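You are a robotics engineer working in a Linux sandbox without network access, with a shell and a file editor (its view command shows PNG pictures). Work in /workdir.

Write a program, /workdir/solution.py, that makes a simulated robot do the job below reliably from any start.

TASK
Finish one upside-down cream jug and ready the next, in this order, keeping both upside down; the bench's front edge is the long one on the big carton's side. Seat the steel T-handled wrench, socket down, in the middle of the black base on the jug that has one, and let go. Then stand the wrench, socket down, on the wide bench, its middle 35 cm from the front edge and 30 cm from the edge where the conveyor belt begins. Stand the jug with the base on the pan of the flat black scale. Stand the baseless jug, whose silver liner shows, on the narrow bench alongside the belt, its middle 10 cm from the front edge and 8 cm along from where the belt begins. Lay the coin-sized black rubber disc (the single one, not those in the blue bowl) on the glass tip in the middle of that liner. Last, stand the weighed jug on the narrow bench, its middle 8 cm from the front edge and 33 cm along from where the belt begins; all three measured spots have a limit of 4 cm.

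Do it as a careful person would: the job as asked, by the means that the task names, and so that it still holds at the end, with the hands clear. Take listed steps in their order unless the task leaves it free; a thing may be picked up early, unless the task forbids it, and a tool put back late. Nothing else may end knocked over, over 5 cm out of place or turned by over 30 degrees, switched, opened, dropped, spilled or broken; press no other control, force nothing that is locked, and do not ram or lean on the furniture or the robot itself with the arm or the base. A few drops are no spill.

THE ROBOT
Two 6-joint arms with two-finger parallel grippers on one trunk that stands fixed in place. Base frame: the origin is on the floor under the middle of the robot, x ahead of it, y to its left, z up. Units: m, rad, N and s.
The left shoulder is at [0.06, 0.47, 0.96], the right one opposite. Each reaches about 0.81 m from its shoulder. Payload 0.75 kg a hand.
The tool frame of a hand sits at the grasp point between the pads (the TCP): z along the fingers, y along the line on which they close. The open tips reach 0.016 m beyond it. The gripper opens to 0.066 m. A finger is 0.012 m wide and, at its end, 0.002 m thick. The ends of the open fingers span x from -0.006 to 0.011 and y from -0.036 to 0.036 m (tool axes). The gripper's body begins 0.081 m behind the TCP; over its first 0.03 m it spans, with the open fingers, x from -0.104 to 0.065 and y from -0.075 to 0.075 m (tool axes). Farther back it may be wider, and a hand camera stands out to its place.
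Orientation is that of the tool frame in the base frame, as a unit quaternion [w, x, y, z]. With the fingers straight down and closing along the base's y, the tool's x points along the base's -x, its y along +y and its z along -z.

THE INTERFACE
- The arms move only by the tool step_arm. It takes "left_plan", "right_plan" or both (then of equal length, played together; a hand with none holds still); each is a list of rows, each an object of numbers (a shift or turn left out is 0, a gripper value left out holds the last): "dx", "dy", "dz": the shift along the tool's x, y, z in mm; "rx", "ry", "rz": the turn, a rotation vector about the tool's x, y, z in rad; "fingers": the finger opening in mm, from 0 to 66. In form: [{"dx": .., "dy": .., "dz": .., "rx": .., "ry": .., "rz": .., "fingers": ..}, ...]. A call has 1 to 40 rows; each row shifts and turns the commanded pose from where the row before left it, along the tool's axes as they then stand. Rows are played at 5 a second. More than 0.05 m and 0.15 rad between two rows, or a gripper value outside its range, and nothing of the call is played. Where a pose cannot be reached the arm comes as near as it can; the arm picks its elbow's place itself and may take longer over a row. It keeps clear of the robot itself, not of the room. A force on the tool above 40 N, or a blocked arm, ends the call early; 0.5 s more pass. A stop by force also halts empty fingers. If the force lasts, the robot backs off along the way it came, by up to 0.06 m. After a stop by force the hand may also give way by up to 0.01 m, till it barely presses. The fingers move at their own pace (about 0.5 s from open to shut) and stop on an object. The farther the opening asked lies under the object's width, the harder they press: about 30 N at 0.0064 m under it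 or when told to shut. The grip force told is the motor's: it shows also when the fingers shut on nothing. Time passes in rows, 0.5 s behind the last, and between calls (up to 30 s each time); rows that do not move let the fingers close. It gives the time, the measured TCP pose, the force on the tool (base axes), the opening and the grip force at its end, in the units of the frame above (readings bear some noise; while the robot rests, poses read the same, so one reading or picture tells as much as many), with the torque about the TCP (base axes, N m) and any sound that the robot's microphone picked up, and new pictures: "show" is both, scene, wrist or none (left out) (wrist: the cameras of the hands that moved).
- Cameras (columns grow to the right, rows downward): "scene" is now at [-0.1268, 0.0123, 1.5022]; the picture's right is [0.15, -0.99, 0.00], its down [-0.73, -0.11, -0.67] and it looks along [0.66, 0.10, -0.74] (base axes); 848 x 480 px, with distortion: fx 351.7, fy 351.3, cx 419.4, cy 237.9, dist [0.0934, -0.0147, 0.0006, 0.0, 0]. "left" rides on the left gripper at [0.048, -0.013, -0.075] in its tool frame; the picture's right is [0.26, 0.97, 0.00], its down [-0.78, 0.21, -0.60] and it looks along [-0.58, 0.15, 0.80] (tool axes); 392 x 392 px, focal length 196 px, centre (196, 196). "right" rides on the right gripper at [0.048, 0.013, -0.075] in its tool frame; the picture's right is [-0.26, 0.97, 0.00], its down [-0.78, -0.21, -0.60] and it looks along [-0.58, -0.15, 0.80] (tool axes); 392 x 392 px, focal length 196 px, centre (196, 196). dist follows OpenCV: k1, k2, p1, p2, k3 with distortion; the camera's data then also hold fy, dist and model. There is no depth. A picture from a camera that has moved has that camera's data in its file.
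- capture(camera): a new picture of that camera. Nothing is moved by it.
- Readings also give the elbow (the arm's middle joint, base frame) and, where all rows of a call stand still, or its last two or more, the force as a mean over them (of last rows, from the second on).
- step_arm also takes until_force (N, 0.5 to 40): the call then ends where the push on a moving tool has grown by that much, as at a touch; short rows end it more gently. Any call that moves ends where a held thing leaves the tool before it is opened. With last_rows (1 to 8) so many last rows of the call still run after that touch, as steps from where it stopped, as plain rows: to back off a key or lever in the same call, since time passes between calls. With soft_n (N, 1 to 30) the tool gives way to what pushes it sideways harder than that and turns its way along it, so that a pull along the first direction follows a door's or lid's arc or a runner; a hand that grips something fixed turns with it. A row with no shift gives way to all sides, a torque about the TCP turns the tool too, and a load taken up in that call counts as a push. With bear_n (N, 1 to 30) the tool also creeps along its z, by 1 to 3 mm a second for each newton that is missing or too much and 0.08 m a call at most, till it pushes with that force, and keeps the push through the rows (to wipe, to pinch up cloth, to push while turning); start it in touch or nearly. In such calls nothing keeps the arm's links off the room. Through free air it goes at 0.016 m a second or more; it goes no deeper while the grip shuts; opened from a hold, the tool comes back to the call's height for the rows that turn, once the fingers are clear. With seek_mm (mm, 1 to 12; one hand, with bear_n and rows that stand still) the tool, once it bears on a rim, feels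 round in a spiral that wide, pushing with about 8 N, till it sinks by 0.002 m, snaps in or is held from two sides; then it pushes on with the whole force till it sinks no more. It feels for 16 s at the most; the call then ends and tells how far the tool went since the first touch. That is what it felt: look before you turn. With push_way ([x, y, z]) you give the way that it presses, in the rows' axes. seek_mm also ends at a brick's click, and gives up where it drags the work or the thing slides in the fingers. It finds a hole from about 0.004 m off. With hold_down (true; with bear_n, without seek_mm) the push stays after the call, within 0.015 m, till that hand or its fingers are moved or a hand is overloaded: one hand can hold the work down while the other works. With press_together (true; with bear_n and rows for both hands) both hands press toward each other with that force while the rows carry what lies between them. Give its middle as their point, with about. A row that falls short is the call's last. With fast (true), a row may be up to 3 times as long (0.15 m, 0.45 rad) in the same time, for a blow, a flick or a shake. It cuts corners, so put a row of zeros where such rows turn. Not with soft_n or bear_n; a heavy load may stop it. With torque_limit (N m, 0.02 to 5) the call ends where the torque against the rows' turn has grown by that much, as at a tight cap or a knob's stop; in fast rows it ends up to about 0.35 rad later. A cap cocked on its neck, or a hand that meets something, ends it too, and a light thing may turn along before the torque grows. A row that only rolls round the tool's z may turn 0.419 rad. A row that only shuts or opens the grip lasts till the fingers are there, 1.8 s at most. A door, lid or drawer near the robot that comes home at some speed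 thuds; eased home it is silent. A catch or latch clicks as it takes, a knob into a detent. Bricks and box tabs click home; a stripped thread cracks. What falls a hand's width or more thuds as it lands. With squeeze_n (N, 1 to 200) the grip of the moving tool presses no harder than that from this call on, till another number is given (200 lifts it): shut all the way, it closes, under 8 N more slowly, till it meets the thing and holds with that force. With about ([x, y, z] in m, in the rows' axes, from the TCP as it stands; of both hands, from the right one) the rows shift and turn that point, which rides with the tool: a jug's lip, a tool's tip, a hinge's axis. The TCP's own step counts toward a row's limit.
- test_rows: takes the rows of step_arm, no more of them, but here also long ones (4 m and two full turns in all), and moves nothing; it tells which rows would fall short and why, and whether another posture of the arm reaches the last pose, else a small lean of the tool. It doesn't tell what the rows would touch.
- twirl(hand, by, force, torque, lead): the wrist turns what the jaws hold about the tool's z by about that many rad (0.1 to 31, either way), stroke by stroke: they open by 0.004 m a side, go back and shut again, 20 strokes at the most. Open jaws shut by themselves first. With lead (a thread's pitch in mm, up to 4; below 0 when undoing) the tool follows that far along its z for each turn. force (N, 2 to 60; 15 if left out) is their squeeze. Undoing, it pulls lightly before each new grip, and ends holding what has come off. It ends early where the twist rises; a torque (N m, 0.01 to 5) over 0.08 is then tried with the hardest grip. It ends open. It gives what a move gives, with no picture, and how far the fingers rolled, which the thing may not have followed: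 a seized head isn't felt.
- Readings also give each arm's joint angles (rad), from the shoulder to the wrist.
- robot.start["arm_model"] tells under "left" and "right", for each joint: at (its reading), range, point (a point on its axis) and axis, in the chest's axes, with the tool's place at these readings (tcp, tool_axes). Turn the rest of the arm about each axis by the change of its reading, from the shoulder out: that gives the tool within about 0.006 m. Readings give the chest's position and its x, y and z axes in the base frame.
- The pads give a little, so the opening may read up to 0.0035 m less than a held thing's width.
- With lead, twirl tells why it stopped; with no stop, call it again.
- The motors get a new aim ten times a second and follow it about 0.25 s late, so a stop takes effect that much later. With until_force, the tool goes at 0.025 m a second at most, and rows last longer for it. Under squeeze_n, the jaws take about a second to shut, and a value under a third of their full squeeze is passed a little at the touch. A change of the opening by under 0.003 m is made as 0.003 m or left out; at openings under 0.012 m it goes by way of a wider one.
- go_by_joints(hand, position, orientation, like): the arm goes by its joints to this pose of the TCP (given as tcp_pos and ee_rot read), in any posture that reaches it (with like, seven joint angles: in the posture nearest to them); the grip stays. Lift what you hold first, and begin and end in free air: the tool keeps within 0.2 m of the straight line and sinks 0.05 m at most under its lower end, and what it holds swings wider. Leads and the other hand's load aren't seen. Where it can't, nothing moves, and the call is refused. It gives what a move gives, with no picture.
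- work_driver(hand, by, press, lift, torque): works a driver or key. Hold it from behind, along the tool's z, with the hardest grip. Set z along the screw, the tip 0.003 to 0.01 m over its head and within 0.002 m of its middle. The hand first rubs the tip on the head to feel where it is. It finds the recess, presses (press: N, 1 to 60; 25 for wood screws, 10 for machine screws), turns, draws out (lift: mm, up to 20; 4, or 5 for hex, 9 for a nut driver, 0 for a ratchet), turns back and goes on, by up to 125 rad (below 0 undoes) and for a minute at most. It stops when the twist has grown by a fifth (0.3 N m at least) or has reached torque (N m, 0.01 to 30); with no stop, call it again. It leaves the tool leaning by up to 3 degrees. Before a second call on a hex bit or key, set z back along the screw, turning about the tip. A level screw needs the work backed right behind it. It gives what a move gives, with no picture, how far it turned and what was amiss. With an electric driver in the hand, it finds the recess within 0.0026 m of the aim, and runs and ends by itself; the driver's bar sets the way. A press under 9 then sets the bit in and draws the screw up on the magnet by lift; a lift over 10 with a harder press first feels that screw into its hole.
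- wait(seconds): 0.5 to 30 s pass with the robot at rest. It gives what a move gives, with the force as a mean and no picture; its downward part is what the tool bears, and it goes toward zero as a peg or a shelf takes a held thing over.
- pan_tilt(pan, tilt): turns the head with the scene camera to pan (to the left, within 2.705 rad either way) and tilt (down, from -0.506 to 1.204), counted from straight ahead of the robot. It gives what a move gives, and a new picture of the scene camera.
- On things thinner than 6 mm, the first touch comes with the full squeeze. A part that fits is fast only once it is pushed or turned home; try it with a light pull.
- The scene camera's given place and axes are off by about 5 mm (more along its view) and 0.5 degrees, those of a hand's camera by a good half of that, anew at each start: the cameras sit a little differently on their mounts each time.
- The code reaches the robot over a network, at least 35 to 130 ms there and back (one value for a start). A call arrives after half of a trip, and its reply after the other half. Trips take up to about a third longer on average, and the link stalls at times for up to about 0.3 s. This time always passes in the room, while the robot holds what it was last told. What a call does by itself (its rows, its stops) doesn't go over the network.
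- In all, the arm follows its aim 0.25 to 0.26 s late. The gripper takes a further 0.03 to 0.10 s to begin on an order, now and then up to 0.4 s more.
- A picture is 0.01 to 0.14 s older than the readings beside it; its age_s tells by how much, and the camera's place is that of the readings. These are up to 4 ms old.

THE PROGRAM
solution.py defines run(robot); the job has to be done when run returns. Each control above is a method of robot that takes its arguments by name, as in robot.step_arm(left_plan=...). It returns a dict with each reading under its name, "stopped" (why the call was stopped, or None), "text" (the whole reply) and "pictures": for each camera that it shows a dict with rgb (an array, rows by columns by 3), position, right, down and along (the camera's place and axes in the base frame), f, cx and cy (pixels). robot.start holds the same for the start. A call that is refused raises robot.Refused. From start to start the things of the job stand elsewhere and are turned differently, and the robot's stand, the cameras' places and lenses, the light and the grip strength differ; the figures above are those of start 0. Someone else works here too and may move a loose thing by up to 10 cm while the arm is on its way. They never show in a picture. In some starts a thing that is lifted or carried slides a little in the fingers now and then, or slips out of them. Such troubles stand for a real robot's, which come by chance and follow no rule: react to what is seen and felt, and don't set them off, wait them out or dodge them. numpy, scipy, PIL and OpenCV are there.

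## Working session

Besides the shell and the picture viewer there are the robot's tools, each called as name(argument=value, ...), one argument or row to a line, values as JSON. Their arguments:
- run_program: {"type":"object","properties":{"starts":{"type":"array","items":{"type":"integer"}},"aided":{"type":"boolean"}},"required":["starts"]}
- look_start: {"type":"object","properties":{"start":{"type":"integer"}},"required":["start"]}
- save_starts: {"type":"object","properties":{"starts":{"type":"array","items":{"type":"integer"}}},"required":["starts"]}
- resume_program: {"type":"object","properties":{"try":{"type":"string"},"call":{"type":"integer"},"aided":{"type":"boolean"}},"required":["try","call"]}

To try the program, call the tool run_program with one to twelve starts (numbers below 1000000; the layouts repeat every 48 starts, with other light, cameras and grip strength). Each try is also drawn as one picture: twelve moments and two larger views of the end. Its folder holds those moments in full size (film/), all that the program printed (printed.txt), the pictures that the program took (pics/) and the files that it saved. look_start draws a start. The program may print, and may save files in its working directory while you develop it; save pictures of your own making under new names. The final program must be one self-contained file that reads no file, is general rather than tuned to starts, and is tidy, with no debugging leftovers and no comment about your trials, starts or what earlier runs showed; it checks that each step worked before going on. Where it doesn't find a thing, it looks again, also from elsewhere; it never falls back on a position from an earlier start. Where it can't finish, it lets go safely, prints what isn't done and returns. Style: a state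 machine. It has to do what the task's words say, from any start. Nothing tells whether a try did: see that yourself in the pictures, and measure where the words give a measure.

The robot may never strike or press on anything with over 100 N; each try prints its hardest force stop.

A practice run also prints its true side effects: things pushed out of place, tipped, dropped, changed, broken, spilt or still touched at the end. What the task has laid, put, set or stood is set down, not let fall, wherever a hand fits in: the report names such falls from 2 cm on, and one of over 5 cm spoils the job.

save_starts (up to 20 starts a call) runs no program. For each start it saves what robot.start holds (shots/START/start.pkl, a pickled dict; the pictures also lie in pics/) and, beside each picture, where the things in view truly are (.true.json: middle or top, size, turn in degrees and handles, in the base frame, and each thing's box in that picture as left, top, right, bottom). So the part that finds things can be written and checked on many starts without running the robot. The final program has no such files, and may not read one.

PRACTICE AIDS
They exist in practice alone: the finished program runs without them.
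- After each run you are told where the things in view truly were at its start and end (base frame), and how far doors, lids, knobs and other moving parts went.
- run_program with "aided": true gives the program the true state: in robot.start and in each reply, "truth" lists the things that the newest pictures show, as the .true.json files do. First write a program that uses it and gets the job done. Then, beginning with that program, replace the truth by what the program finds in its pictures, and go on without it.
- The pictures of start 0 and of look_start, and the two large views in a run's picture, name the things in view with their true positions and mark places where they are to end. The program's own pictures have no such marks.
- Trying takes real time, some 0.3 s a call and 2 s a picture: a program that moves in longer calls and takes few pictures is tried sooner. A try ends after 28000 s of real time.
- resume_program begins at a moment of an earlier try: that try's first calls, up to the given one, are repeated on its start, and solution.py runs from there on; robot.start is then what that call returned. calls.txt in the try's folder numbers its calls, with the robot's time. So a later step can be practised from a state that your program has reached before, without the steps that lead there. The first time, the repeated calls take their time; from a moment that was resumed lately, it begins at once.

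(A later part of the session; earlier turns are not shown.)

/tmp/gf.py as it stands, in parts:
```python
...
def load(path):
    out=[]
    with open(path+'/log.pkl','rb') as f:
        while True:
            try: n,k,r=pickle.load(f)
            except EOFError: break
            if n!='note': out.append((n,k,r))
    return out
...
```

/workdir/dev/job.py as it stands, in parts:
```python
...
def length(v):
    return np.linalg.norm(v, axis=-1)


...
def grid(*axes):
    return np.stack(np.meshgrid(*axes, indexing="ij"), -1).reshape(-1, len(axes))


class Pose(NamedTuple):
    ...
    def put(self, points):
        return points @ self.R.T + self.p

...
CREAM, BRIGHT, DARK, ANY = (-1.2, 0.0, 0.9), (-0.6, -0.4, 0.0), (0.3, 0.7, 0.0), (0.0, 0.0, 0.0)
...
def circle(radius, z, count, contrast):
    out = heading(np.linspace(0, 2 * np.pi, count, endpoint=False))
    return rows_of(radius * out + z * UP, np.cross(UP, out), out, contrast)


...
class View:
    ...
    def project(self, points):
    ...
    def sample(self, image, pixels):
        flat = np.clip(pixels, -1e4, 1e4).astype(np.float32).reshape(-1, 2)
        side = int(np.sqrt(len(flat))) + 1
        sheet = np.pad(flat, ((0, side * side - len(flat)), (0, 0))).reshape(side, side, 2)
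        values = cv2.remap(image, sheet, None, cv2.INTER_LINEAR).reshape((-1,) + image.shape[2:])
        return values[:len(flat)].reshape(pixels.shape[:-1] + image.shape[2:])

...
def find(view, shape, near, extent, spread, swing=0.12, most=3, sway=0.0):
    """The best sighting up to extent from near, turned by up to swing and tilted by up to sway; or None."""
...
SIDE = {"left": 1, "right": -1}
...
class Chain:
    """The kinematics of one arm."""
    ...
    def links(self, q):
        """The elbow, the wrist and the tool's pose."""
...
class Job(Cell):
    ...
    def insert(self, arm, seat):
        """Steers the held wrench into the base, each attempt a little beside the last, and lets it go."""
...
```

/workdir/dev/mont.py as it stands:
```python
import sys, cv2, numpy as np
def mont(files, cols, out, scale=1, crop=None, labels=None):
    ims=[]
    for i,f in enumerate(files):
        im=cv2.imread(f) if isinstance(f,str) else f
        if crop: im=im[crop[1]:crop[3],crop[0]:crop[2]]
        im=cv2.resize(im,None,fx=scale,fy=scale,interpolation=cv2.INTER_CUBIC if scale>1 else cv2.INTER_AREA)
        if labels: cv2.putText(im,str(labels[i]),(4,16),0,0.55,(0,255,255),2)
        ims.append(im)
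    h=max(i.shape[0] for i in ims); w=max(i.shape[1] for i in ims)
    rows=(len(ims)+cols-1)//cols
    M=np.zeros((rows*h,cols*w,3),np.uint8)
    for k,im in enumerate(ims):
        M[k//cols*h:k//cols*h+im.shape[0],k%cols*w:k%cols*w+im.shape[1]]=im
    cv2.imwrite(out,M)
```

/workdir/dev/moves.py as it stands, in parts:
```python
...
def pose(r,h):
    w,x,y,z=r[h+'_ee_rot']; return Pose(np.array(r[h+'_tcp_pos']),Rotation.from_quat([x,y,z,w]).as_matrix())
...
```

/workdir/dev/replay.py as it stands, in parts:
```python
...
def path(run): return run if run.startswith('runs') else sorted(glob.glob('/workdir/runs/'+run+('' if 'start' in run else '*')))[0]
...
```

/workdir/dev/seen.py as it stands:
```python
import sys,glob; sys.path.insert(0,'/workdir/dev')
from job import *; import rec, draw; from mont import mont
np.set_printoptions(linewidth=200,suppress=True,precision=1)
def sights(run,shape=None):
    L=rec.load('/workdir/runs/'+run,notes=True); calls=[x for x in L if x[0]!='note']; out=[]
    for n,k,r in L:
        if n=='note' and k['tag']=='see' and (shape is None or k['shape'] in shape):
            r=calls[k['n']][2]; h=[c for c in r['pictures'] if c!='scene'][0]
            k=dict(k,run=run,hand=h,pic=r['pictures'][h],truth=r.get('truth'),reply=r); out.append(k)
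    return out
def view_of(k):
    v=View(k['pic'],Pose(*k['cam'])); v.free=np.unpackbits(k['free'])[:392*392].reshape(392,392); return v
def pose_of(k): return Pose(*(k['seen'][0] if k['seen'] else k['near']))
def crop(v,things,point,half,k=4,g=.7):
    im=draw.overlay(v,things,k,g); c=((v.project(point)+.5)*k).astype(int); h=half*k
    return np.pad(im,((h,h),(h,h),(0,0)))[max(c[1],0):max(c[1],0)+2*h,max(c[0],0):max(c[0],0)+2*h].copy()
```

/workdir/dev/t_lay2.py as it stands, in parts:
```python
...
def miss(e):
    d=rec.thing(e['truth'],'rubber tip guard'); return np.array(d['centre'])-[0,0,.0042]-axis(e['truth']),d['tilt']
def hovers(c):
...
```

```bash
cd /workdir && cat > /tmp/calls.py <<'E'
import sys; sys.path.insert(0,'/workdir/dev')
from job import *; import rec
np.set_printoptions(linewidth=200,suppress=True,precision=1)
run,h,a,b=sys.argv[1],sys.argv[2],int(sys.argv[3]),int(sys.argv[4])
L=[x for x in rec.load('/workdir/runs/'+run) if x[0]!='note']
for n in range(a,b+1):
    nm,k,r=L[n]
    if not isinstance(r,dict) or h+'_joint angles' not in r: print(n,nm,str(r)[:200]); continue
    q=np.delete(np.array(r[h+'_joint angles']),2)
    t=[l for l in r['text'].split('\n') if 'reach' in l or 'sound' in l]
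    print(n,nm[:8],len(k.get(h+'_plan',[])),'t',r['clock'],np.degrees(q),np.array(r[h+'_tcp_pos'])*1000,r[h+'_gripper_width'],r[h+'_grip_force'],r[h+'_wrist_force'],(r.get('stopped') or '')[:50],str(t)[:330] if t else '')
E
./py /tmp/calls.py 054_start172 right 26 30; ./py /tmp/calls.py 054_start168 left 58 62; ./py /tmp/calls.py 054_start169 left 57 66; grep -v ' S \|by_joints' runs/054_start169/out.txt | sed -n '/ stand_wrench/,/weigh_jug/p' | cut -c1-175 | head -14
```

```text
26 pan_tilt 0 t 53.2 [-11.8 -25.8  98.   -1.6 102.7 -12.6] [ 280.4 -521.7 1148.7] 0.066 0.0 [9.7, -2.0, 10.6]  
27 step_arm 40 t 62.3 [  86.7  -14.1  106.   -60.   113.2 -146.3] [ 230.5 -276.3 1166.5] 0.066 0.1 [2.4, -0.6, 3.6]  
28 step_arm 21 t 66.2 [  86.4   31.9  109.2  -65.6   85.8 -118.5] [ 262.5 -139.7  886.5] 0.066 0.2 [-1.3, 0.4, 4.1]  ["right hand out of reach, approached as far as the arm can: row 17 (row 17: the arm would meet the robot's body; short by 0.011 m and 0.0 rad)"]
29 go_by_jo 0 t 67.0 [  86.4   32.   109.2  -65.4   85.7 -118.4] [ 262.2 -139.9  885.5] 0.066 0.0 [0.9, 0.0, 2.1]  
30 step_arm 6 t 68.7 [  86.4   32.   109.2  -65.4   85.7 -118.4] [ 262.1 -139.9  885.3] 0.066 0.0 [-0.1, 0.1, 1.1]  
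58 step_arm 6 t 122.7 [ 55.4  25.6  90.  -51.2 -23.2 142.3] [ 373.4  -92.2 1040.5] 0.0072 33.0 [2.4, -1.1, -0.4]  
59 step_arm 8 t 124.9 [ 55.4  25.5  84.6 -63.7 -20.1 154.3] [ 378.8 -101.4 1065.4] 0.0072 33.0 [-9.1, 13.6, -6.5]  
60 step_arm 1 t 125.8 [ 55.4  25.6  84.6 -63.7 -20.1 154.3] [ 379.  -101.5 1065.7] 0.0072 33.1 [-8.4, 13.6, -6.4]  
61 step_arm 40 t 137.5 [  2.8  37.4 112.1 -16.5 -55.9 106.3] [632.2 395.5 887.7] 0.0 25.2 [0.6, 0.7, -0.4] stopped in row 40 (left hand): the held thing left 
62 step_arm 6 t 139.5 [  2.8  37.4 112.1 -16.5 -55.9 106.3] [632.2 395.5 887.6] 0.04 0.1 [2.6, -0.3, 0.1]  
57 step_arm 3 t 106.3 [54.6 40.3 61.3 68.4 18.9 25.9] [ 424.6 -146.4 1028.8] 0.04 0.0 [-12.5, 15.1, 2.1]  
58 step_arm 1 t 107.1 [54.6 40.4 61.  68.2 19.4 26. ] [ 423.9 -147.  1028.9] 0.04 0.0 [8.9, -10.9, -1.3]  
59 step_arm 6 t 109.1 [54.6 40.3 61.  67.6 19.2 26.1] [ 424.4 -146.5 1030.1] 0.0071 33.1 [1.7, -3.1, -0.3]  
60 step_arm 9 t 111.4 [54.6 40.2 55.2 53.5 22.8 39.9] [ 425.3 -149.8 1059.9] 0.0071 33.0 [1.7, -2.1, -13.7]  
61 step_arm 1 t 112.2 [54.6 40.2 55.3 53.5 22.7 39.2] [ 425.4 -149.7 1059.5] 0.0071 33.3 [12.9, -17.0, -2.9]  
62 step_arm 1 t 112.9 [54.6 40.2 55.3 53.5 22.7 39.2] [ 425.4 -149.6 1059.4] 0.0071 32.4 [12.6, -15.3, -3.3]  
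63 step_arm 40 t 124.3 [-0.9 41.5 60.8 79.1 51.2  4.5] [ 715.   327.7 1026.5] 0.0071 32.5 [1.2, 1.2, 1.0]  
64 step_arm 11 t 126.7 [ -0.9  48.8  81.2 118.7  50.2 -34.6] [702.2 346.1 894.2] 0.0 26.1 [2.4, -0.1, -1.4] stopped in row 6 (left hand): the held thing left  
65 step_arm 6 t 128.6 [ -0.9  48.8  81.2 118.4  50.1 -34.3] [702.  345.9 893.6] 0.04 0.0 [-3.9, 0.7, -0.4]  
66 step_arm 8 t 130.8 [ -5.1  41.8  91.5 117.3  55.8 -37.6] [667.1 377.2 916.5] 0.04 0.1 [17.4, 0.2, -9.9]  
#47 stand_wrench t=83.0 socket w [ 378. -172. 1000.] y-146 t0 z0.964; based va [ 383. -148.  841.] y78 t0 z0.72; baseless [430.  85. 841.] y176 t0 z0.72; rubber t [ 380. -260.
  #49-49 choose left z [0.26, -0.91, -0.32] p [ 424.1 -137.9 1027.7] q [53.8 38.9 63.6 70.8 20.3 19.4] dyaw 45 q [  1.9  53.3  91.5 -40.3 -41.8 118.7] cpu 0.3
  #51 find H WrenchedJug 0.71/240 [ 361.9 -177.3  724.7] yaw 78.3 tilt [-1.3  2.9] d [ -2.7 -11.2   4.4]
  #53 find H WrenchedJug 0.64/196 [ 375.8 -168.6  722.3] yaw 78.6 tilt [0.3 0.5] d [-0.6 -0.1 -0.1]
  #49-59 take w 7.1 off [ 1.1 -9.4  2.3] skew [-0.3 -1.1  3. ] held-nominal [1.1 0.9 0.4] cpu 2.5
  #62 held H Wrench 0.62/123 [ 391.  -170.6  988.9] yaw 55.9 tilt [11.6 -3.6] d [  9.  -10.8  -6.5]
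  #61-62 check_load w 7.1 socket w [ 389. -179. 1022.] y-130 t11 z0.965 cpu 2.8
  #64 STOP stretch 0.496 the left arm was stopped: stopped in row 6 (left hand): the held thing left the tool; the commanded pose is now the measured one
Trouble while standing the wrench on the wide bench: the left arm was stopped: stopped in row 6 (left hand): the held thing left the tool; the commanded pose is now the measur
#64 let_go t=126.7 
#67 stand_wrench t=131.6 socket w [664. 268. 756.] y-101 t0 z0.72; based va [ 383. -148.  841.] y79 t0 z0.72; baseless [430.  85. 841.] y176 t0 z0.72; rubber t [ 380. -260.  7
  #69-69 choose left z [0.96, -0.17, -0.22] p [689.1 333.9 784.5] q [ 12.7  56.3  90.1   2.1 -44.1  92. ] dyaw 0 q [  8.9  54.2  95.8  -2.9 -47.8  94.7] cpu 0.1
  #73 find H Wrench 0.75/145 [663.8 268.2 717.5] yaw 80.0 tilt [0.9 2.4] d [-6.6 -4.5 -4.9]
  #75 find H Wrench 0.71/166 [666.1 266.2 720.7] yaw 80.3 tilt [ 0.2 -0.4] d [-1.7 -0.8 -2.9]
```

```bash
cd /workdir && echo == 165; grep -v ' S \|by_joints' runs/054_start165/out.txt | sed -n '/ lay_disc/,$p' | sed 's/socket w.*baseless/baseless/' | cut -c1-160 | head -18;  echo == 153; grep -v ' S \|by_joints' runs/054_start153/out.txt | sed -n '/ lay_disc/,$p' | sed 's/socket w.*baseless/baseless/' | grep -v 'find H\|inch' | cut -c1-160 | head -60
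```

```text
== 165
#204 lay_disc t=549.7 baseless [410. -32. 841.] y5 t0 z0.72; rubber t [ 380. -210.  724.] y-90 t0 z0.72
  #204-204 is_seated False true [  -5.1 -175.8 -223. ] t0 dyaw 40.0 cpu 0.0
  #205-205 choose right z [0.11, 0.42, -0.9] p [ 375.2 -203.8  737.8] q [ 34.2  31.4 118.5  41.6  18.9 -77.4] dyaw -15 q [53.3 25.4 75.5  2.1 59.2 -6.1] cpu 0.2
  #207 find H Disc 1.00/43 [ 369.2 -205.3  717. ] yaw -0.3 tilt [ 2.  -0.6] d [-8.2  5.   5.9]
  #209 find H Disc 0.99/71 [ 370.7 -202.3  718.2] yaw -0.3 tilt [ 3.6 -0.9] d [1.5 2.9 1.2]
  #211 find H Disc 1.00/80 [ 369.3 -202.   717.7] yaw -0.3 tilt [ 1.  -0.3] d [-0.3  4.6  1.3]
  #216 find H Disc 0.99/92 [ 371.9 -199.9  718.3] yaw -0.3 tilt [ 0.5 -0.1] d [2.9 3.1 0.9]
  #221 find H Disc 0.99/91 [ 372.3 -199.9  718.4] yaw -0.3 tilt [ 0. -0.] d [0.5 0.1 0.1]
  #210-221 straddle_disc [-1.2 -1.2 -0.1] cpu 0.3
  #205-222 take w 23.8 off [-2.8  4.1 -1.6] skew [-0.4 -0.6 -1.4] held-nominal [-0.2 -1.   0.6] cpu 0.6
  #224 held H Disc 0.92/70 [ 371.7 -201.2  747.8] yaw -0.4 tilt [-0.4 -1.8] d [ 0.1 -0.2 -0.7]
  #223-224 check_load w 23.8 rubber t [ 379. -209.  756.] y-92 t3 z0.751 cpu 0.1
  #226 held H Disc 0.91/70 [377.7 -27.5 999.7] yaw -14.9 tilt [-0.3  0.3] d [0. 0. 0.]
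  #226-226 check_load w 23.8 rubber t [ 372.  -23. 1013.] y-102 t4 z1.008 cpu 0.0
  #226 find H BaselessJug 0.92/128 [407.7 -60.4 714.9] yaw 4.3 tilt [-3.5 -3.6] d [ 14.7 -19.8  -4.5]
  #225-226 compare est [-12.3  14.6  64.7] [2.1 4.6 0.5] true [-13.1  11.2  66. ] t4 dyaw 28.0 cpu 1.7
  #228 held H Disc 0.87/67 [387.8 -40.7 976.3] yaw -15.7 tilt [ 0.3 -0.1] d [0. 0. 0.]
  #228-228 check_load w 23.8 rubber t [382. -37. 989.] y-103 t2 z0.984 cpu 0.0
== 153
#151 lay_disc t=371.8 baseless [416. -40. 841.] y-31 t0 z0.72; rubber t [ 380. -210.  724.] y-90 t0 z0.72
  #151-151 is_seated False true [ -14.6 -182.9 -223. ] t0 dyaw -14.0 cpu 0.0
  #152-152 choose right z [0.07, 0.29, -0.96] p [ 388.5 -211.7  737.7] q [ 32.2  32.3 115.8  35.6  21.9 -75.4] dyaw -15 q [51.4 29.2 69.1  3.  63.4 -9.7] cpu 0.
  #157-163 straddle_disc [-1.2 -0.2  0.1] cpu 0.2
  #152-164 take w 23.2 off [-7.5  4.8  2.1] skew [-1.9  0.7  0.9] held-nominal [-0.2 -1.2  0.9] cpu 0.5
  #166 held H Disc 0.89/68 [ 378.2 -208.6  751.3] yaw 0.6 tilt [0.2 0.8] d [-0.1  1.  -0.7]
  #165-166 check_load w 23.2 rubber t [ 378. -209.  753.] y-90 t1 z0.748 cpu 0.1
  #167 STOP stretch 0.381 the right arm was stopped: stopped in row 8 (right hand): the held thing left the tool; the commanded pose is now the measured one
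Trouble while laying the disc on the glass tip: the right arm was stopped: stopped in row 8 (right hand): the held thing left the tool; the commanded pose is no
#167 let_go t=398.6 
#170 lay_disc t=403.6 baseless [416. -40. 841.] y-31 t0 z0.72; rubber t [ 371. -209.  724.] y-76 t180 z0.72
  #170-170 is_seated False true [ -23.6 -181.9 -223. ] t180 dyaw 0.0 cpu 0.0
  #172-172 choose right z [0.21, 0.21, -0.96] p [ 383.1 -212.1  737.6] q [ 38.4  30.5 119.9   2.4  11.6 -10.4] dyaw 14 q [52.2 29.4 68.6  0.6 64.  -8.6] cpu 0.3
  #177-183 straddle_disc [-0.3 -0.   0.6] cpu 0.2
  #172-184 take w 24.2 off [-10.9   8.7   8.1] skew [-0.9  2.9  0.6] held-nominal [-0.5 -0.2  1.7] cpu 0.5
  #186 held H Disc 0.81/60 [ 367.8 -206.3  757.6] yaw 1.3 tilt [-0.6  1.2] d [-0.7 -0.5 -0.7]
  #185-186 check_load w 24.2 rubber t [ 369. -210.  753.] y-75 t179 z0.749 cpu 0.1
  #188 held H Disc 0.84/61 [ 386.2  -20.5 1008.8] yaw 16.2 tilt [0.1 0.8] d [-0. -0. -0.]
  #188-188 check_load w 24.2 rubber t [ 389.  -24. 1003.] y-67 t179 z0.999 cpu 0.8
  #187-188 compare est [-5.   3.6 61.5] [ 0.1 -0.1  1.2] true [-5.6  3.1 56. ] t179 dyaw 9.0 cpu 1.8
  #190 held H Disc 0.82/60 [391.9 -24.  986.2] yaw 15.4 tilt [0.  0.1] d [ 0. -0. -0.]
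  #190-190 check_load w 24.2 rubber t [394. -28. 981.] y-68 t179 z0.976 cpu 0.0
  #189-190 compare est [ 0.1 -0.3 39.2] [0.1 0.1 0.4] true [-0.6 -0.9 34. ] t179 dyaw 8.0 cpu 0.3
  #193 held H Disc 0.81/59 [391.3 -22.2 959.4] yaw 14.9 tilt [0.1 0. ] d [-0. -0. -0.]
  #193-193 check_load w 24.2 rubber t [393. -26. 954.] y-69 t179 z0.95 cpu 0.8
  #192-193 compare est [-0.8  1.  12.6] [ 0.2 -0.  -0.1] true [-1.6  1.1  7. ] t179 dyaw 7.0 cpu 0.9
  #208 held H Disc 0.82/58 [392.3 -23.1 959.4] yaw 15.8 tilt [ 0.7 -2.4] d [0.1 0.  1.9]
  #208-208 check_load w 24.2 rubber t [394. -27. 954.] y-72 t178 z0.949 cpu 0.7
  #207-208 compare est [ 0.1  0.2 12.4] [ 0.1 -2.5  0.8] true [-0.6  0.1  7. ] t178 dyaw 4.0 cpu 0.8
  #210 held H Disc 0.78/56 [391.8 -22.5 960.1] yaw 15.1 tilt [-0.2 -0. ] d [ 0. -0. -0.]
  #210-210 check_load w 24.2 rubber t [394. -26. 955.] y-73 t178 z0.95 cpu 0.0
  #209-210 compare est [-0.3  0.9 13.5] [-0.2  0.   0. ] true [-0.6  1.1  8. ] t178 dyaw 3.0 cpu 0.1
#244 lay_disc t=491.7 baseless [416. -40. 841.] y-31 t0 z0.72; rubber t [381. -28. 948.] y-60 t166 z0.939
  #245 rest H Disc 0.60/45 [378.6 -23.1 949.4] yaw 16.6 tilt [ -3.3 -22.3] d [-13.9   1.4   2.4]
  #249 rest H Disc 0.71/48 [380.2 -21.2 947.3] yaw 14.9 tilt [ 1.8 -5.4] d [-10.9   2.8   0.3]
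  #244-249 is_seated False true [-13.6  -0.9   1. ] t166 dyaw 16.0 cpu 2.9
  #251-251 choose right z [0.34, 0.18, -0.92] p [389.1 -26.5 961.2] q [ 58.   25.9  75.9 -15.1  57.3  33.5] dyaw 15 q [53.4 28.6 70.1 -3.4 62.1  9.2] cpu 0.2
  #256-262 straddle_disc [ 0.7 -0.7  0.2] cpu 0.3
  #251-263 take w 22.9 off [-8.   8.2  3.3] skew [ 0.9  1.4 -0.1] held-nominal [0.6 0.1 1.6] cpu 0.8
  #265 held H Disc 0.72/52 [375.8 -23.1 984.6] yaw 16.3 tilt [  1.  -16.8] d [-4.5 -2.4  4. ]
  #264-265 check_load w 22.9 rubber t [378. -28. 980.] y-62 t165 z0.972 cpu 0.8
  #267 held H Disc 0.83/59 [ 389.   -24.5 1000.6] yaw 31.0 tilt [-0.6  1.9] d [-1.2 -0.7  0.6]
  #267-267 check_load w 22.9 rubber t [391. -28. 996.] y-48 t176 z0.99 cpu 0.0
  #266-267 compare est [-3.4 -1.2 54. ] [0.6 2.6 1. ] true [-3.6 -0.9 49. ] t176 dyaw 28.0 cpu 1.1
  #269 held H Disc 0.81/58 [394.1 -22.9 989.1] yaw 29.9 tilt [ 0.2 -0.3] d [ 0. -0.  0.]
  #269-269 check_load w 22.9 rubber t [396. -27. 984.] y-48 t178 z0.979 cpu 0.0
  #268-269 compare est [ 1.7  0.4 42.3] [ 0.1 -0.4 -0.1] true [ 1.4  0.1 37. ] t178 dyaw 28.0 cpu 0.3
  #272 held H Disc 0.78/56 [392.9 -23.3 961.4] yaw 30.1 tilt [ 0.1 -0.3] d [-0. -0. -0.]
  #272-272 check_load w 22.9 rubber t [395. -28. 957.] y-48 t178 z0.952 cpu 0.8
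  #271-272 compare est [ 0.1 -0.5 15.1] [-0.1 -0.3  0.1] true [ 0.4 -0.9 10. ] t178 dyaw 28.0 cpu 0.9
  #304 held H Disc 0.64/44 [392.1 -21.8 961.1] yaw 29.0 tilt [ 5.9 -2.2] d [0.5 0.7 0.4]
  #304-304 check_load w 22.4 rubber t [393. -28. 960.] y-48 t179 z0.956 cpu 0.7
Trouble while laying the disc on the glass tip: the disc sits askew in the fingers.
#304 let_go t=576.0 
  #308 held H Disc 0.62/42 [ 369.9 -279.7  763.7] yaw 75.0 tilt [ 1.2 -0.6] d [ 0.1 -1.2  1.5]
  #307-308 check_load w 22.4 rubber t [ 370. -282.  763.] y-3 t177 z0.758 cpu 0.8
  #310 held H Disc 0.65/45 [ 373.5 -278.2  744.8] yaw 76.1 tilt [-1.  -6.1] d [ 0.2 -0.7  1.8]
  #309-310 check_load w 22.4 rubber t [ 373. -280.  743.] y-3 t177 z0.738 cpu 0.8
  #311-314 touch_down True lag [-4.4  0.1  2.7] F [-8.2, -5.8, 22.4] cpu 0.0
#321 lay_disc t=608.6 baseless [416. -40. 841.] y-31 t0 z0.72; rubber t [ 374. -279.  724.] y-4 t180 z0.72
```

```bash
cd /workdir && grep -v ' S \|by_joints' runs/054_start165/out.txt | sed -n '/#228-228 check_load/,$p' | sed 's/socket w.*baseless/baseless/' | cut -c1-160 | head -22; ./py /tmp/calls.py 054_start165 right 222 236 | cut -c1-200;  ./py /tmp/calls.py 054_start153 right 164 168 | cut -c1-200; sed -n '/^class Disc/,/^class Scale/p' src/p1*.py
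```

```text
  #228-228 check_load w 23.8 rubber t [382. -37. 989.] y-103 t2 z0.984 cpu 0.0
  #228 find H BaselessJug 0.87/146 [387.2 -43.  712.4] yaw 4.2 tilt [-0.5  0.3] d [-0.2  0.9  0.3]
  #227-228 compare est [-1.  -0.5 40.9] [ 0.3 -0.  -0.3] true [-3.1 -2.8 42. ] t2 dyaw 27.0 cpu 0.3
  #231 held H Disc 0.87/66 [388.5 -40.4 948. ] yaw -15.6 tilt [ 0.2 -0.9] d [-0.1 -0.1  0.1]
  #231-231 check_load w 23.8 rubber t [384. -36. 960.] y-103 t2 z0.956 cpu 0.0
  #231 find H BaselessJug 0.82/94 [387.1 -43.4 713. ] yaw 4.2 tilt [-0.7  0.2] d [-0.4  0.5  0.6]
  #230-231 compare est [ 0.2 -0.6 12.1] [ 0.4 -0.8 -0.2] true [-1.1 -1.8 13. ] t2 dyaw 27.0 cpu 0.1
  #242 STOP stretch 0.498 the right arm was stopped: stopped in row 1 (right hand): the held thing left the tool; the commanded pose is now the measured one
Trouble while laying the disc on the glass tip: the right arm was stopped: stopped in row 1 (right hand): the held thing left the tool; the commanded pose is no
#242 let_go t=603.9 
#246 lay_disc t=610.8 baseless [410. -32. 841.] y5 t0 z0.72; rubber t [327. -53. 936.] y-120 t54 z0.919
  #247 find H BaselessJug 0.90/135 [387.9 -44.6 711. ] yaw 4.2 tilt [-0.6 -0.1] d [-0.5 -1.7 -2. ]
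  #247 rest H Disc 0.43/28 [386.4 -33.8 939.3] yaw -12.7 tilt [-26.5  -5.8] d [-1.4  9.   5.1]
  #251 find H BaselessJug 0.83/144 [388.6 -44.1 714.9] yaw 4.6 tilt [-0.5  0.3] d [ 2.4 -0.1  3.9]
  #251 rest H Disc 0.41/28 [384.  -35.6 942.5] yaw -13.1 tilt [-17.  -17.7] d [-7.   6.4  4.2]
  #246-251 is_seated False true [-58.1 -18.8 -11. ] t54 dyaw 10.0 cpu 2.8
  #257 find H Disc 0.72/23 [ 641.1 -291.   713.8] yaw -0.3 tilt [-0.1  0.1] d [114.  -31.8  -1.3]
  #257-257 choose right z [0.22, 0.38, -0.9] p [ 631.6 -279.2  737.9] q [ 14.2  55.3  67.3  20.6  39.  -59.1] dyaw 0 q [55.  23.2 80.1 -3.6 53.1 -3.1] cpu 0.1
  #259 find H Disc NONE near [ 641.1 -291.   715.1] 
Trouble while laying the disc on the glass tip: the disc is not where it was.
#259 let_go t=644.4 
#262 lay_disc t=649.3 baseless [410. -32. 841.] y5 t0 z0.72; rubber t [327. -53. 936.] y-120 t54 z0.919
222 step_arm 6 t 577.8 [  33.    31.7  121.3   67.3   17.8 -104.3] [ 373.1 -199.4  736.6] 0.0238 4.7 [-0.3, -0.1, -0.1]  
223 step_arm 6 t 579.6 [ 33.   26.5 122.1  56.2  20.1 -92.5] [ 371.8 -199.7  765.8] 0.0238 4.0 [7.2, 6.1, -10.2]  
224 step_arm 1 t 580.4 [ 33.   26.5 122.1  56.1  20.1 -92.5] [ 371.7 -199.9  765.8] 0.0238 4.1 [7.5, 5.6, -10.8]  
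225 step_arm 27 t 586.5 [52.5 20.9 73.1  5.4 61.3 -7.9] [ 378.8  -26.8 1017.6] 0.0238 4.2 [-11.4, -16.4, -6.9]  
226 step_arm 1 t 587.2 [52.6 21.  72.9  5.4 61.3 -7.9] [ 378.8  -26.3 1017.7] 0.0238 4.0 [-10.6, -15.7, -7.3]  
227 step_arm 5 t 590.5 [52.7 20.5 77.8  0.1 56.8 -6.9] [388.4 -38.9 995.5] 0.0238 4.4 [13.1, 17.1, 3.4]  
228 step_arm 1 t 591.3 [52.7 20.5 78.1 -0.2 56.6 -6.5] [388.7 -39.7 994.3] 0.0238 4.3 [13.5, 15.5, 3.7]  
229 step_arm 4 t 593.0 [52.7 21.6 79.8 -0.3 54.4 -6.5] [389.  -39.4 976. ] 0.0238 4.5 [2.6, 2.5, 6.4]  
230 step_arm 3 t 594.2 [52.7 22.1 80.8 -0.3 52.8 -6.6] [389.7 -39.  966.4] 0.0238 4.0 [0.4, 3.1, 6.7]  
231 step_arm 1 t 594.9 [52.7 22.1 80.9 -0.3 52.8 -6.6] [389.6 -39.1 965.9] 0.0238 4.6 [0.9, 2.0, 6.5]  
232 step_arm 1 t 595.9 [52.7 22.1 81.3 -0.3 52.3 -6.6] [389.5 -39.2 963.7] 0.0238 4.3 [1.3, 2.9, 6.7]  
233 step_arm 1 t 596.6 [52.6 22.5 81.2 -0.1 52.7 -6.9] [388.8 -39.8 959.9] 0.0238 4.4 [-11.0, -13.4, -2.6]  
234 step_arm 1 t 597.4 [52.6 22.6 81.1 -0.1 52.9 -6.9] [388.8 -39.9 960. ] 0.0238 4.7 [-8.4, -11.0, 1.6]  
235 step_arm 1 t 598.2 [52.6 22.6 81.1 -0.1 52.7 -6.9] [389.2 -39.4 960. ] 0.0238 4.7 [-5.1, -6.8, 4.5]  
236 step_arm 1 t 599.0 [52.6 22.7 81.  -0.1 52.4 -6.9] [389.7 -38.7 959.8] 0.0238 4.6 [-9.2, -10.9, 3.3]  
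164 step_arm 6 t 392.7 [ 34.1  31.1 118.1  37.9  18.4 -76.6] [ 381.1 -205.4  740.2] 0.0232 5.1 [3.6, 1.6, 0.2]  
165 step_arm 6 t 394.7 [ 34.1  26.3 118.6  31.6  22.2 -69.8] [ 379.4 -205.7  768.8] 0.0232 5.2 [9.0, 8.3, -9.9]  
166 step_arm 1 t 395.5 [ 34.1  26.3 118.6  31.9  22.2 -70.1] [ 379.2 -205.5  769. ] 0.0232 4.5 [8.1, 8.4, -9.7]  
167 step_arm 29 t 398.6 [ 34.3   9.3 113.4  17.6  42.7 -53.2] [ 378.7 -203.4  896.7] 0.0 14.1 [1.0, -0.2, -0.1] stopped in row 8 (right hand): the held thing left 
168 step_arm 6 t 400.6 [ 34.2   9.3 113.4  17.9  42.6 -53.4] [ 378.5 -202.9  896.8] 0.04 0.0 [4.6, 4.0, 1.0]  
class Disc(Shape):
    top = 0.002
    symmetry = 0.0
    least_share, least_count = 0.7, 12
    swings, slide = np.linspace(-0.6, 0.6, 11), 0.004
    leanings = [0.45]          # beside its seat
    RADIUS, EDGE, KNOB, HEIGHT = 0.0145, 0.0012, 0.0059, 0.0073

    def __init__(self, squash=np.eye(3), near_rim=ANY):
        self.squash, self.near_rim = squash, near_rim

    def in_seat(self):
        """On the liner, its darker mirror image borders on the near rim."""
        return Disc(self.squash, np.negative(DARK))

    def strays(self):
        """Flat on the dome."""
        steps = np.arange(-3, 4) * 0.015
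        places = [np.r_[xy, BaselessJug.dome(length(xy))] for xy in grid(steps, steps) if length(xy) < 0.05]
        normals = unit((places + BaselessJug.LINER * UP) / BaselessJug.LINER ** 2)
        return [Pose(p, turn(np.cross(UP, n))) for p, n in zip(places, normals)]

    def rested(self, pose, eye):
        slides = np.outer(np.linspace(-0.007, 0.007, 57), unit(pose.p - eye))
        rim = pose.put(self.skin()) + slides[:, None]
        gaps = rim[..., 2] - BaselessJug.dome(length(rim[..., :2]))
        return pose.shifted(slides[np.abs(gaps.min(1) - self.EDGE).argmin()])

    def gripped(self, width, across):
        """The rim looks less squashed than the fingers read, for their pads give too."""
        return Disc(np.eye(3) - max(0.74 - 0.71 * width / (2 * self.RADIUS), 0) * np.outer(across, across))

    def round_outline(self, eye):
        rim = circle(self.RADIUS - self.flare(eye), 0.0, self.dense(32, eye), DARK)
        facing, close = rim[:, 6:9] @ unit(eye * [1, 1, 0]), length(eye) < 0.21
        rim[facing < 0, 2] = self.EDGE
        rim[(facing < -0.3) & close, 9:] = ANY
        rim[(facing > 0.4) & close, 9:] = self.near_rim
        knob = circle(self.KNOB, self.HEIGHT, 24, np.negative(DARK))
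        behind = eye + (knob[:, :3] - eye) * (eye[2] - self.EDGE) / max(eye[2] - self.HEIGHT, 1e-3)
        near, free = knob[:, 6:9] @ eye > 0, length(behind[:, :2]) > self.RADIUS
        knob[~near, 9:] = DARK
        rows = np.vstack([rim, knob[(near | free) & close]])
        rows[:, :3], rows[:, 3:6] = rows[:, :3] @ self.squash, rows[:, 3:6] @ self.squash
        return rows

    def gap(self, points):
        return cylinder_gap(points @ np.linalg.inv(self.squash), self.KNOB + 0.0008, 0.0, self.HEIGHT)

    def room(self, points):
        return np.ones(points.shape[:-1])

    def skin(self):
        return circle(self.RADIUS, 0.0, 16, ANY)[:, :3]

    def has_colour(self, view, pose):
        """Black and not green, with brighter things all round it."""
        own = view.colour(pose.put(np.vstack([circle(r, self.top, 16, ANY)[:, :3] for r in (0.005, 0.01)])))
        around = view.colours(pose.put(np.vstack([circle(r, 0.0, 24, ANY)[:, :3] for r in (0.021, 0.03)])))
        return len(around) > 15 and np.mean(around[:, 1] > own[1] + 0.3) > 0.75 and own[1] - own[0] < 0.25


class Stack(Shape):
    """The tall pile of spare bases, which the hands must keep off."""

    top = 0.19
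    symmetry = 0.0
    RADIUS = 0.072

    def round_outline(self, eye):
        rim = circle(self.RADIUS, self.top, 40, DARK)
        return np.vstack([flanks(np.linspace(0.01, 0.18, 20), np.full(20, self.RADIUS), eye, DARK),
                          rim[rim[:, 6:9] @ eye < self.RADIUS], circle(self.RADIUS, 0.0, 40, DARK)])

    def gap(self, points):
        return cylinder_gap(points, self.RADIUS, 0.0, self.top)


class Scale(Shape):
```

```bash
cd /workdir && ./py /tmp/calls.py 054_start165 right 237 243 | cut -c1-200; sed -n '/^class BaselessJug/,/^class WrenchedJug/p' src/p1*.py; grep -n "RIM\b.*=\|top = " src/p1*.py | head; grep -n "left the tool" -B6 runs/050_start33/calls.txt | cut -c1-220 | head -20; cat dev/mo.py
```

```text
237 step_arm 1 t 599.7 [52.6 22.7 81.2  0.  52.2 -6.9] [390.  -38.6 958.9] 0.0239 4.9 [2.1, 3.6, 10.2]  
238 step_arm 1 t 600.5 [52.6 22.8 81.2  0.1 52.3 -7. ] [389.1 -38.8 957.7] 0.0239 4.7 [-6.9, -8.3, 5.2]  
239 step_arm 1 t 601.3 [52.7 22.8 81.2  0.  52.4 -6.5] [389.  -38.8 957.5] 0.0238 4.8 [-7.0, -8.9, 4.8]  
240 step_arm 1 t 602.0 [52.7 23.1 80.8  0.  52.8 -7.2] [389.  -38.4 957.2] 0.0238 3.6 [-12.5, -13.2, 2.4]  
241 step_arm 1 t 602.8 [52.7 23.3 80.8  0.1 52.7 -7. ] [389. -38. 956.] 0.0238 4.3 [-1.6, -0.9, 9.9]  
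242 step_arm 1 t 603.9 [52.5 23.4 80.7  0.1 52.7 -6.9] [390.4 -38.6 954.8] 0.0158 0.8 [-6.6, -8.7, -3.5] stopped in row 1 (right hand): the held thing left 
243 step_arm 6 t 605.8 [52.5 20.7 77.2  0.2 57.  -7.1] [390.5 -38.3 997.6] 0.005 5.2 [-0.3, -0.1, -8.8]  
class BaselessJug(Jug):
    SEAT, LIP = 0.223, 0.007   # the height of the liner's dome, and of the glass tip over it
    LINER = np.array([0.0633, 0.0633, 0.0445])

    def round_outline(self, eye):
        bore = circle(self.BORE - self.flare(eye), self.top, self.dense(40, eye), DARK)
        return np.vstack([super().round_outline(eye), bore])

    @classmethod
    def dome(cls, radius):
        """The height of the liner at a distance from the axis, counted from its top."""
        wide, _, high = cls.LINER
        return high * (np.sqrt(1 - np.minimum(radius / wide, 1) ** 2) - 1)

    def liner(self, eye):
        """The dome's outline, as far as it shows through the opening."""
        rows = egg((self.SEAT - self.LINER[2]) * UP, self.LINER, eye, self.dense(36, eye), ANY)
        opening = rows[:, :3] + (eye - rows[:, :3]) * (self.top - rows[:, 2:3]) / (eye[2] - rows[:, 2:3])
        return rows[(length(opening[:, :2]) < self.BORE - 0.004) & (rows[:, 2] > 0.185)]

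    def outline(self, eye, round_part=True, turning_part=True):
        near = round_part and length(eye - self.top * UP) < 0.35
        return np.vstack([super().outline(eye, round_part, turning_part), self.liner(eye) if near else NO_OUTLINE])

    def has_colour(self, view, pose):
        return self.darkness(view, pose) < 0.9


class Wrench(Shape):
    """Socket down, with its rod along x."""

    top = 0.06
    symmetry = np.pi
    held_share, swings = 0.5, np.linspace(-0.9, 0.9, 23)
    leanings = [0.07, 0.16, 0.27]    # beside its seat
    OUTER, INNER, RIM_HEIGHT = 0.035, 0.0323, 0.0604
    ROD_HEIGHT, ROD_HALF, ROD_RADIUS, TAPE_RADIUS = 0.0663, 0.11, 0.0048, 0.0061

    def round_outline(self, eye):
        count, z = self.dense(40, eye), np.linspace(0.006, 0.05, self.dense(8, eye))
        return np.vstack([circle(self.OUTER + self.flare(eye), self.RIM_HEIGHT, count, BRIGHT),
                          circle(self.INNER - self.flare(eye), self.RIM_HEIGHT, count, DARK),
                          flanks(z, np.full(len(z), self.OUTER), eye, ANY), circle(self.OUTER, 0.0, count, ANY)])

    def rod(self, count):
        return np.linspace(-1, 1, count)[:, None] * (self.ROD_HALF - 0.004) * AHEAD + self.ROD_HEIGHT * UP

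    def turning_outline(self, eye):
        rod = self.rod(self.dense(36, eye))
        radius = np.where(np.abs(rod[:, :1]) < 0.024, self.TAPE_RADIUS, self.ROD_RADIUS)
        return tube(rod, radius, radius, eye, ANY)

    def hulls(self, eye):
        rod = self.rod(23)[:, None] + np.roll(circle(self.ROD_RADIUS, 0.0, 8, ANY)[:, :3], 1, 1)
        return [self.round_outline(eye)[:, :3], rod.reshape(-1, 3)]

    def gap(self, points):
        on_rod = np.clip(points[..., :1], -self.ROD_HALF, self.ROD_HALF) * AHEAD + self.ROD_HEIGHT * UP
        return np.minimum(cylinder_gap(points, self.OUTER, 0.0, self.top), length(points - on_rod) - self.ROD_RADIUS)

    def skin(self):
        return np.vstack([self.rod(11)] + [circle(self.OUTER, z, 12, ANY)[:, :3] for z in (0.0, self.top)])


class WrenchedJug(BasedJug):
72:    top = 0.0                  # height of the part that is seen best
143:    top = 0.242
145:    RIM, BORE = 0.0762, 0.074
255:    top = 0.06
312:    top = 0.002
376:    top = 0.19
392:    top = 0.018
import sys,glob,cv2; sys.path.insert(0,'/workdir/dev')
from mont import mont
cols,scale=int(sys.argv[1]),float(sys.argv[2]); ims=[]
for a in sys.argv[3:]:
    if 'start' in a: run=a; continue
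    n=''.join(c for c in a if c.isdigit()); sh=a[len(n):]
    f=sorted(glob.glob(f'/workdir/runs/{run}/ov/{int(n):03d}_*{sh}*.jpg'))[-1]
    ims.append(cv2.imread(f))
h=min(i.shape[0] for i in ims); ims=[i[:h] for i in ims]
import numpy as np
while len(ims)%cols: ims.append(ims[0]*0)
im=np.vstack([np.hstack(ims[i:i+cols]) for i in range(0,len(ims),cols)])
cv2.imwrite('/workdir/view/a.png',cv2.resize(im,None,fx=scale,fy=scale,interpolation=cv2.INTER_AREA))
```

```bash
cd /workdir && cat runs/050_start33/printed.txt | cut -c1-200 | head -3; sed -n '1,3p' runs/050_start33/calls.txt | cut -c1-200; grep -n "stopped\|left the" runs/050_start33/calls.txt | cut -c1-200 | head; cat > /tmp/dslip.py <<'E'
import sys,glob,os,re
for d in sorted(glob.glob('/workdir/runs/03[2-9]*')+glob.glob('/workdir/runs/0[4-9]*')):
    if not os.path.exists(d+'/out.txt'): continue
    L=[l for l in open(d+'/out.txt') if ' S ' not in l and 'by_joints' not in l]
    for i,l in enumerate(L):
        if l.startswith('Trouble while laying') and ('left the tool' in l or 'slipped' in l):
            last=[x for x in L[:i] if 'compare est' in x or 'check_load' in x or ' take ' in x][-1]
            nxt=[x for x in L[i:] if ' lay_disc' in x][:1]
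            print(d[-12:],L[i-1][:8],re.sub(r' cpu.*','',last.strip())[:120],'->',nxt and nxt[0][nxt[0].find('rubber'):].strip()[:60])
E
python3 /tmp/dslip.py; grep -l "lay_disc" runs/03[6-9]*/out.txt runs/0[45]*/out.txt | wc -l
```

```text
Trouble while laying the disc on the glass tip: the right arm was stopped: stopped in row 31 (right hand): the held thing left the tool; the commanded pose is now the measured one.
Trouble while laying the disc on the glass tip: no hand can take the disc where it has to go.
Trouble while laying the disc on the glass tip: the disc is not to be found.
1 0.8 s go_by_joints
2 1.6 s step_arm
3 4.2 s step_arm
/036_start19   #270 S #268-269 compare est [-30.9 -85.1 151.3] [ 7.3 -3.3  5.8] true [-36.1 -83.8 149. ] t8 dyaw 21.0 -> rubber t [425. -46. 944.] y-118 t15 z0.936
/038_start21   #191 S #189-190 check_load w 23.1 rubber t [ 380. -208.  755.] y-91 t3 z0.751 -> rubber t [ 333. -223.  724.] y90 t0 z0.72
/039_start50   #210 S #208-209 check_load w 22.8 rubber t [ 431. -209.  753.] y-93 t0 z0.749 -> rubber t [515. -29. 729.] y-65 t147 z0.716
/039_start67   #217 S #215-216 check_load w 23.1 rubber t [ 428. -210.  753.] y-92 t2 z0.748 -> rubber t [ 443. -211.  724.] y-75 t0 z0.72
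/040_start51   #204 S #202-203 compare est [-1.8  2.1 42.7] [ 0.1 -0.1 -0.1] true [-2.5  0.2 42. ] t2 dyaw -5.0 -> rubber t [438. -35. 952.] y-124 t26 z0.94
/042_start56   #164 S #162-163 check_load w 23.5 rubber t [ 377. -261.  753.] y-88 t1 z0.749 -> rubber t [ 359. -152.  724.] y113 t0 z0.72
049_start123   #162-1 #162-189 take w 31.0 off [-6.7  0.8 -0.1] skew [ 0.   1.  -0.2] held-nominal [ 0.2 -0.5 -0.1] -> rubber t [ 335. -317.  724.] y-88 t0 z0.72
054_start153   #167 S #165-166 check_load w 23.2 rubber t [ 378. -209.  753.] y-90 t1 z0.748 -> rubber t [ 371. -209.  724.] y-76 t180 z0.72
054_start165   #242 S #230-231 compare est [ 0.2 -0.6 12.1] [ 0.4 -0.8 -0.2] true [-1.1 -1.8 13. ] t2 dyaw 27.0 -> rubber t [327. -53. 936.] y-120 t54 z0.919
73
```

```bash
cd /workdir && cat > /tmp/fl.py <<'E'
import sys; sys.path.insert(0,'/workdir/dev')
from seen import *
rows=[]
ks=sights('054_start153',['Disc'])
for ns in ((154,156,158,163,166),(174,176,178,183,186)):
    ims=[]
    for k in ks:
        if k['n'] in ns:
            v=view_of(k); p=pose_of(k); c=(v.project(p.p)+.5).astype(int); h=36
            im=np.pad(v.rgb,((h,h),(h,h),(0,0)))[c[1]:c[1]+2*h,c[0]:c[0]+2*h]
            im=(255*(im/255.)**.55).astype(np.uint8)
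            ims.append(cv2.resize(im[...,::-1],(252,252),interpolation=cv2.INTER_CUBIC)); print(k['n'],k['how'],length(p.p-v.pose.p).round(3),k['seen'][1:])
    while len(ims)<5: ims.append(ims[0]*0)
    rows.append(np.hstack(ims[:5]))
cv2.imwrite('view/a.png',np.vstack(rows))
E
./py /tmp/fl.py; cat > /tmp/wd.py <<'E'
import sys,glob; sys.path.insert(0,'/workdir/dev')
from job import *; import rec
for d in sorted(glob.glob('/workdir/runs/054*'))[:12:2]+['/workdir/runs/054_start172']:
    L=[x for x in rec.load(d) if x[0]!='note']; best=(9,)
    for nm,k,r in L:
        if not isinstance(r,dict) or 'left_joint angles' not in r: continue
        for h in SIDE:
            w=Chain(h).links(np.delete(np.array(r[h+'_joint angles']),2))[1]
            best=min(best,(round(float(length(w[:2])),3),h,w.round(2).tolist()))
    print(d[-8:],best)
E
./py /tmp/wd.py
```

```text
154 find 0.225 (np.float64(1.0), 43)
156 find 0.161 (np.float64(0.9861111111111112), 71)
158 find 0.143 (np.float64(1.0), 79)
163 find 0.105 (np.float64(0.9347826086956522), 86)
166 held 0.105 (np.float64(0.8947368421052632), 68)
174 find 0.213 (np.float64(1.0), 45)
176 find 0.165 (np.float64(0.8285714285714286), 58)
178 find 0.144 (np.float64(0.8481012658227848), 67)
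183 find 0.106 (np.float64(0.8913043478260869), 82)
186 held 0.105 (np.float64(0.8108108108108109), 60)
start144 (0.291, 'left', [0.27, 0.11, 1.33])
start153 (0.244, 'right', [0.23, -0.08, 1.24])
start165 (0.261, 'left', [0.26, 0.03, 1.18])
start167 (0.29, 'left', [0.27, 0.1, 1.33])
start169 (0.275, 'left', [0.27, -0.01, 1.16])
start172 (0.036, 'right', [0.0, -0.04, 0.96])
start172 (0.036, 'right', [0.0, -0.04, 0.96])
```

View /workdir/view/a.png

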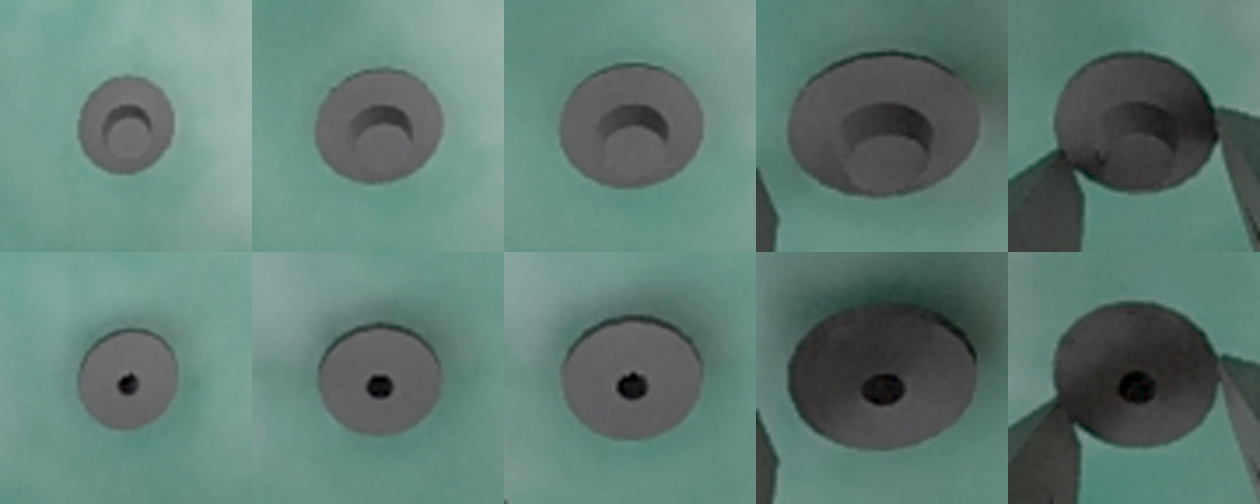

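```bash
cd /workdir && cat > /tmp/hole.py <<'E'
import sys,glob,os; sys.path.insert(0,'/workdir/dev')
from seen import *
out=[]
for d in sorted(glob.glob('/workdir/runs/049*')+glob.glob('/workdir/runs/054*')+glob.glob('/workdir/runs/039_start50')):
    for k in sights(os.path.basename(d),['Disc']):
        if k['how']!='find' or not k['seen']: continue
        t=[x for x in k['truth'] or [] if x['name']=='rubber tip guard']
        p=pose_of(k); v=view_of(k)
        if not t or length((np.array(t[0]['centre'])-p.p)[:2])>.03: continue
        mids=grid(*[np.linspace(-.002,.002,5)]*2,[0.0]); ring=circle(0.0055,0.0,12,ANY)[:,:3]
        g=lambda P: v.sample(v.image,v.project(p.put(P))).mean(-1)
        c=(g(mids[:,None]+ring).min(1)-g(mids)).max()
        out.append((t[0]['tilt']>90,length(p.p-v.pose.p),c,d[-8:],k['n']))
for lo,hi in ((0,.125),(.125,.155),(.155,.19),(.19,.3)):
    for f in (False,True):
        a=sorted(o[2] for o in out if o[0]==f and lo<=o[1]<hi); print(lo,hi,f,len(a),np.round(a[:4],2).tolist(),np.round(a[-4:],2).tolist())
E
./py /tmp/hole.py; cat dev/state.py dev/exp_resume.py; grep -n "def fingers_down" -A6 src/p0*.py; grep -n "ALL_ROUND =" src/*.py; sed -n '/^class Pose/,/^def upright/p' src/p0*.py
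```

```text
0 0.125 False 34 [-0.15000000596046448, -0.14000000059604645, -0.14000000059604645, -0.09000000357627869] [0.25999999046325684, 0.2800000011920929, 0.33000001311302185, 0.3499999940395355]
0 0.125 True 2 [0.5799999833106995, 1.4800000190734863] [0.5799999833106995, 1.4800000190734863]
0.125 0.155 False 29 [-0.20999999344348907, -0.1899999976158142, -0.07999999821186066, -0.05000000074505806] [0.25999999046325684, 0.28999999165534973, 0.28999999165534973, 0.3799999952316284]
0.125 0.155 True 2 [1.2899999618530273, 1.350000023841858] [1.2899999618530273, 1.350000023841858]
0.155 0.19 False 12 [-0.12999999523162842, -0.09000000357627869, -0.0, 0.009999999776482582] [0.12999999523162842, 0.20999999344348907, 0.23000000417232513, 0.23000000417232513]
0.155 0.19 True 2 [1.3600000143051147, 1.5] [1.3600000143051147, 1.5]
0.19 0.3 False 22 [-0.3700000047683716, -0.3700000047683716, -0.30000001192092896, -0.23999999463558197] [0.23999999463558197, 0.25, 0.28999999165534973, 0.3199999928474426]
0.19 0.3 True 2 [1.2899999618530273, 1.399999976158142] [1.2899999618530273, 1.399999976158142]
import sys,pickle,io,contextlib
from replay import *
run,stop=sys.argv[1],int(sys.argv[2]); S={}
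def plain(x):
    if hasattr(x,'_fields'): return (type(x).__name__,[plain(v) for v in x])
    return x
def hook(m,J,F):
    f=m.Arm.send
    def send(a,*p,**k):
        if F.n==stop and not S:
            S.update(arms={h:{n:plain(getattr(b,n)) for n in ('aim','sag','skew','mount','offset','load')} for h,b in J.arms.items()},things={n:plain(p) for n,p in J.things.items()},bench=plain(J.bench)); raise End
        return f(a,*p,**k)
    m.Arm.send=send
with contextlib.redirect_stdout(io.StringIO()): replay(run,stop+5,hook=hook)
pickle.dump(S,open('/workdir/dev/state.pkl','wb')); print(S['arms']['left']['sag'],S['arms']['right']['sag'])
import sys; sys.path.insert(0,'/workdir/dev')
import numpy as np, rec, job, stub, traceback
from job import *
STATE='lay_disc'
def run(robot):
    sys.stdout=open('out.txt','w',buffering=1)
    import shutil; shutil.copy('/workdir/dev/job.py','job.py')
    R=rec.Rec(robot); stub.instrument(R); J=Job(R); rec.restore(J,job)
    for a in J.arms.values(): a.reset()
    J.weighed=True
    J.prepare=lambda:STATE
    try: J.run()
    except Exception: traceback.print_exc(file=sys.stdout)
    sys.stdout=sys.__stdout__
    print(''.join(l for l in open('out.txt') if l[0] not in ' #')[-700:])
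104:def fingers_down(p, yaw, lean):
105-    """Fingers down, leaning forward toward the heading yaw and closing across it; the camera is behind."""
106-    return Pose(np.array(p, float), turn(yaw * UP) @ turn((np.pi - lean) * LEFT))
src/p0_head.py:18:ALL_ROUND = np.arange(-12, 12) * np.pi / 12
class Pose(NamedTuple):
    p: np.ndarray
    R: np.ndarray

    def __matmul__(self, other):
        return Pose(self.p + self.R @ other.p, self.R @ other.R)

    def inverse(self):
        return Pose(-self.R.T @ self.p, self.R.T)

    def put(self, points):
        return points @ self.R.T + self.p

    def local(self, points):
        return (points - self.p) @ self.R

    def shifted(self, by):
        return Pose(self.p + by, self.R)

    def turned(self, by, about):
        R = turn(by)
        return Pose(about + R @ (self.p - about), R @ self.R)

    def yaw(self):
        return bearing(self.R[:, 0])

    def tilt(self):
        """The turn that has taken the z axis away from the vertical."""
        return unit(np.cross(UP, self.R[:, 2])) * np.arccos(np.clip(self.R[2, 2], -1, 1))


def upright(p, yaw=0.0):
```

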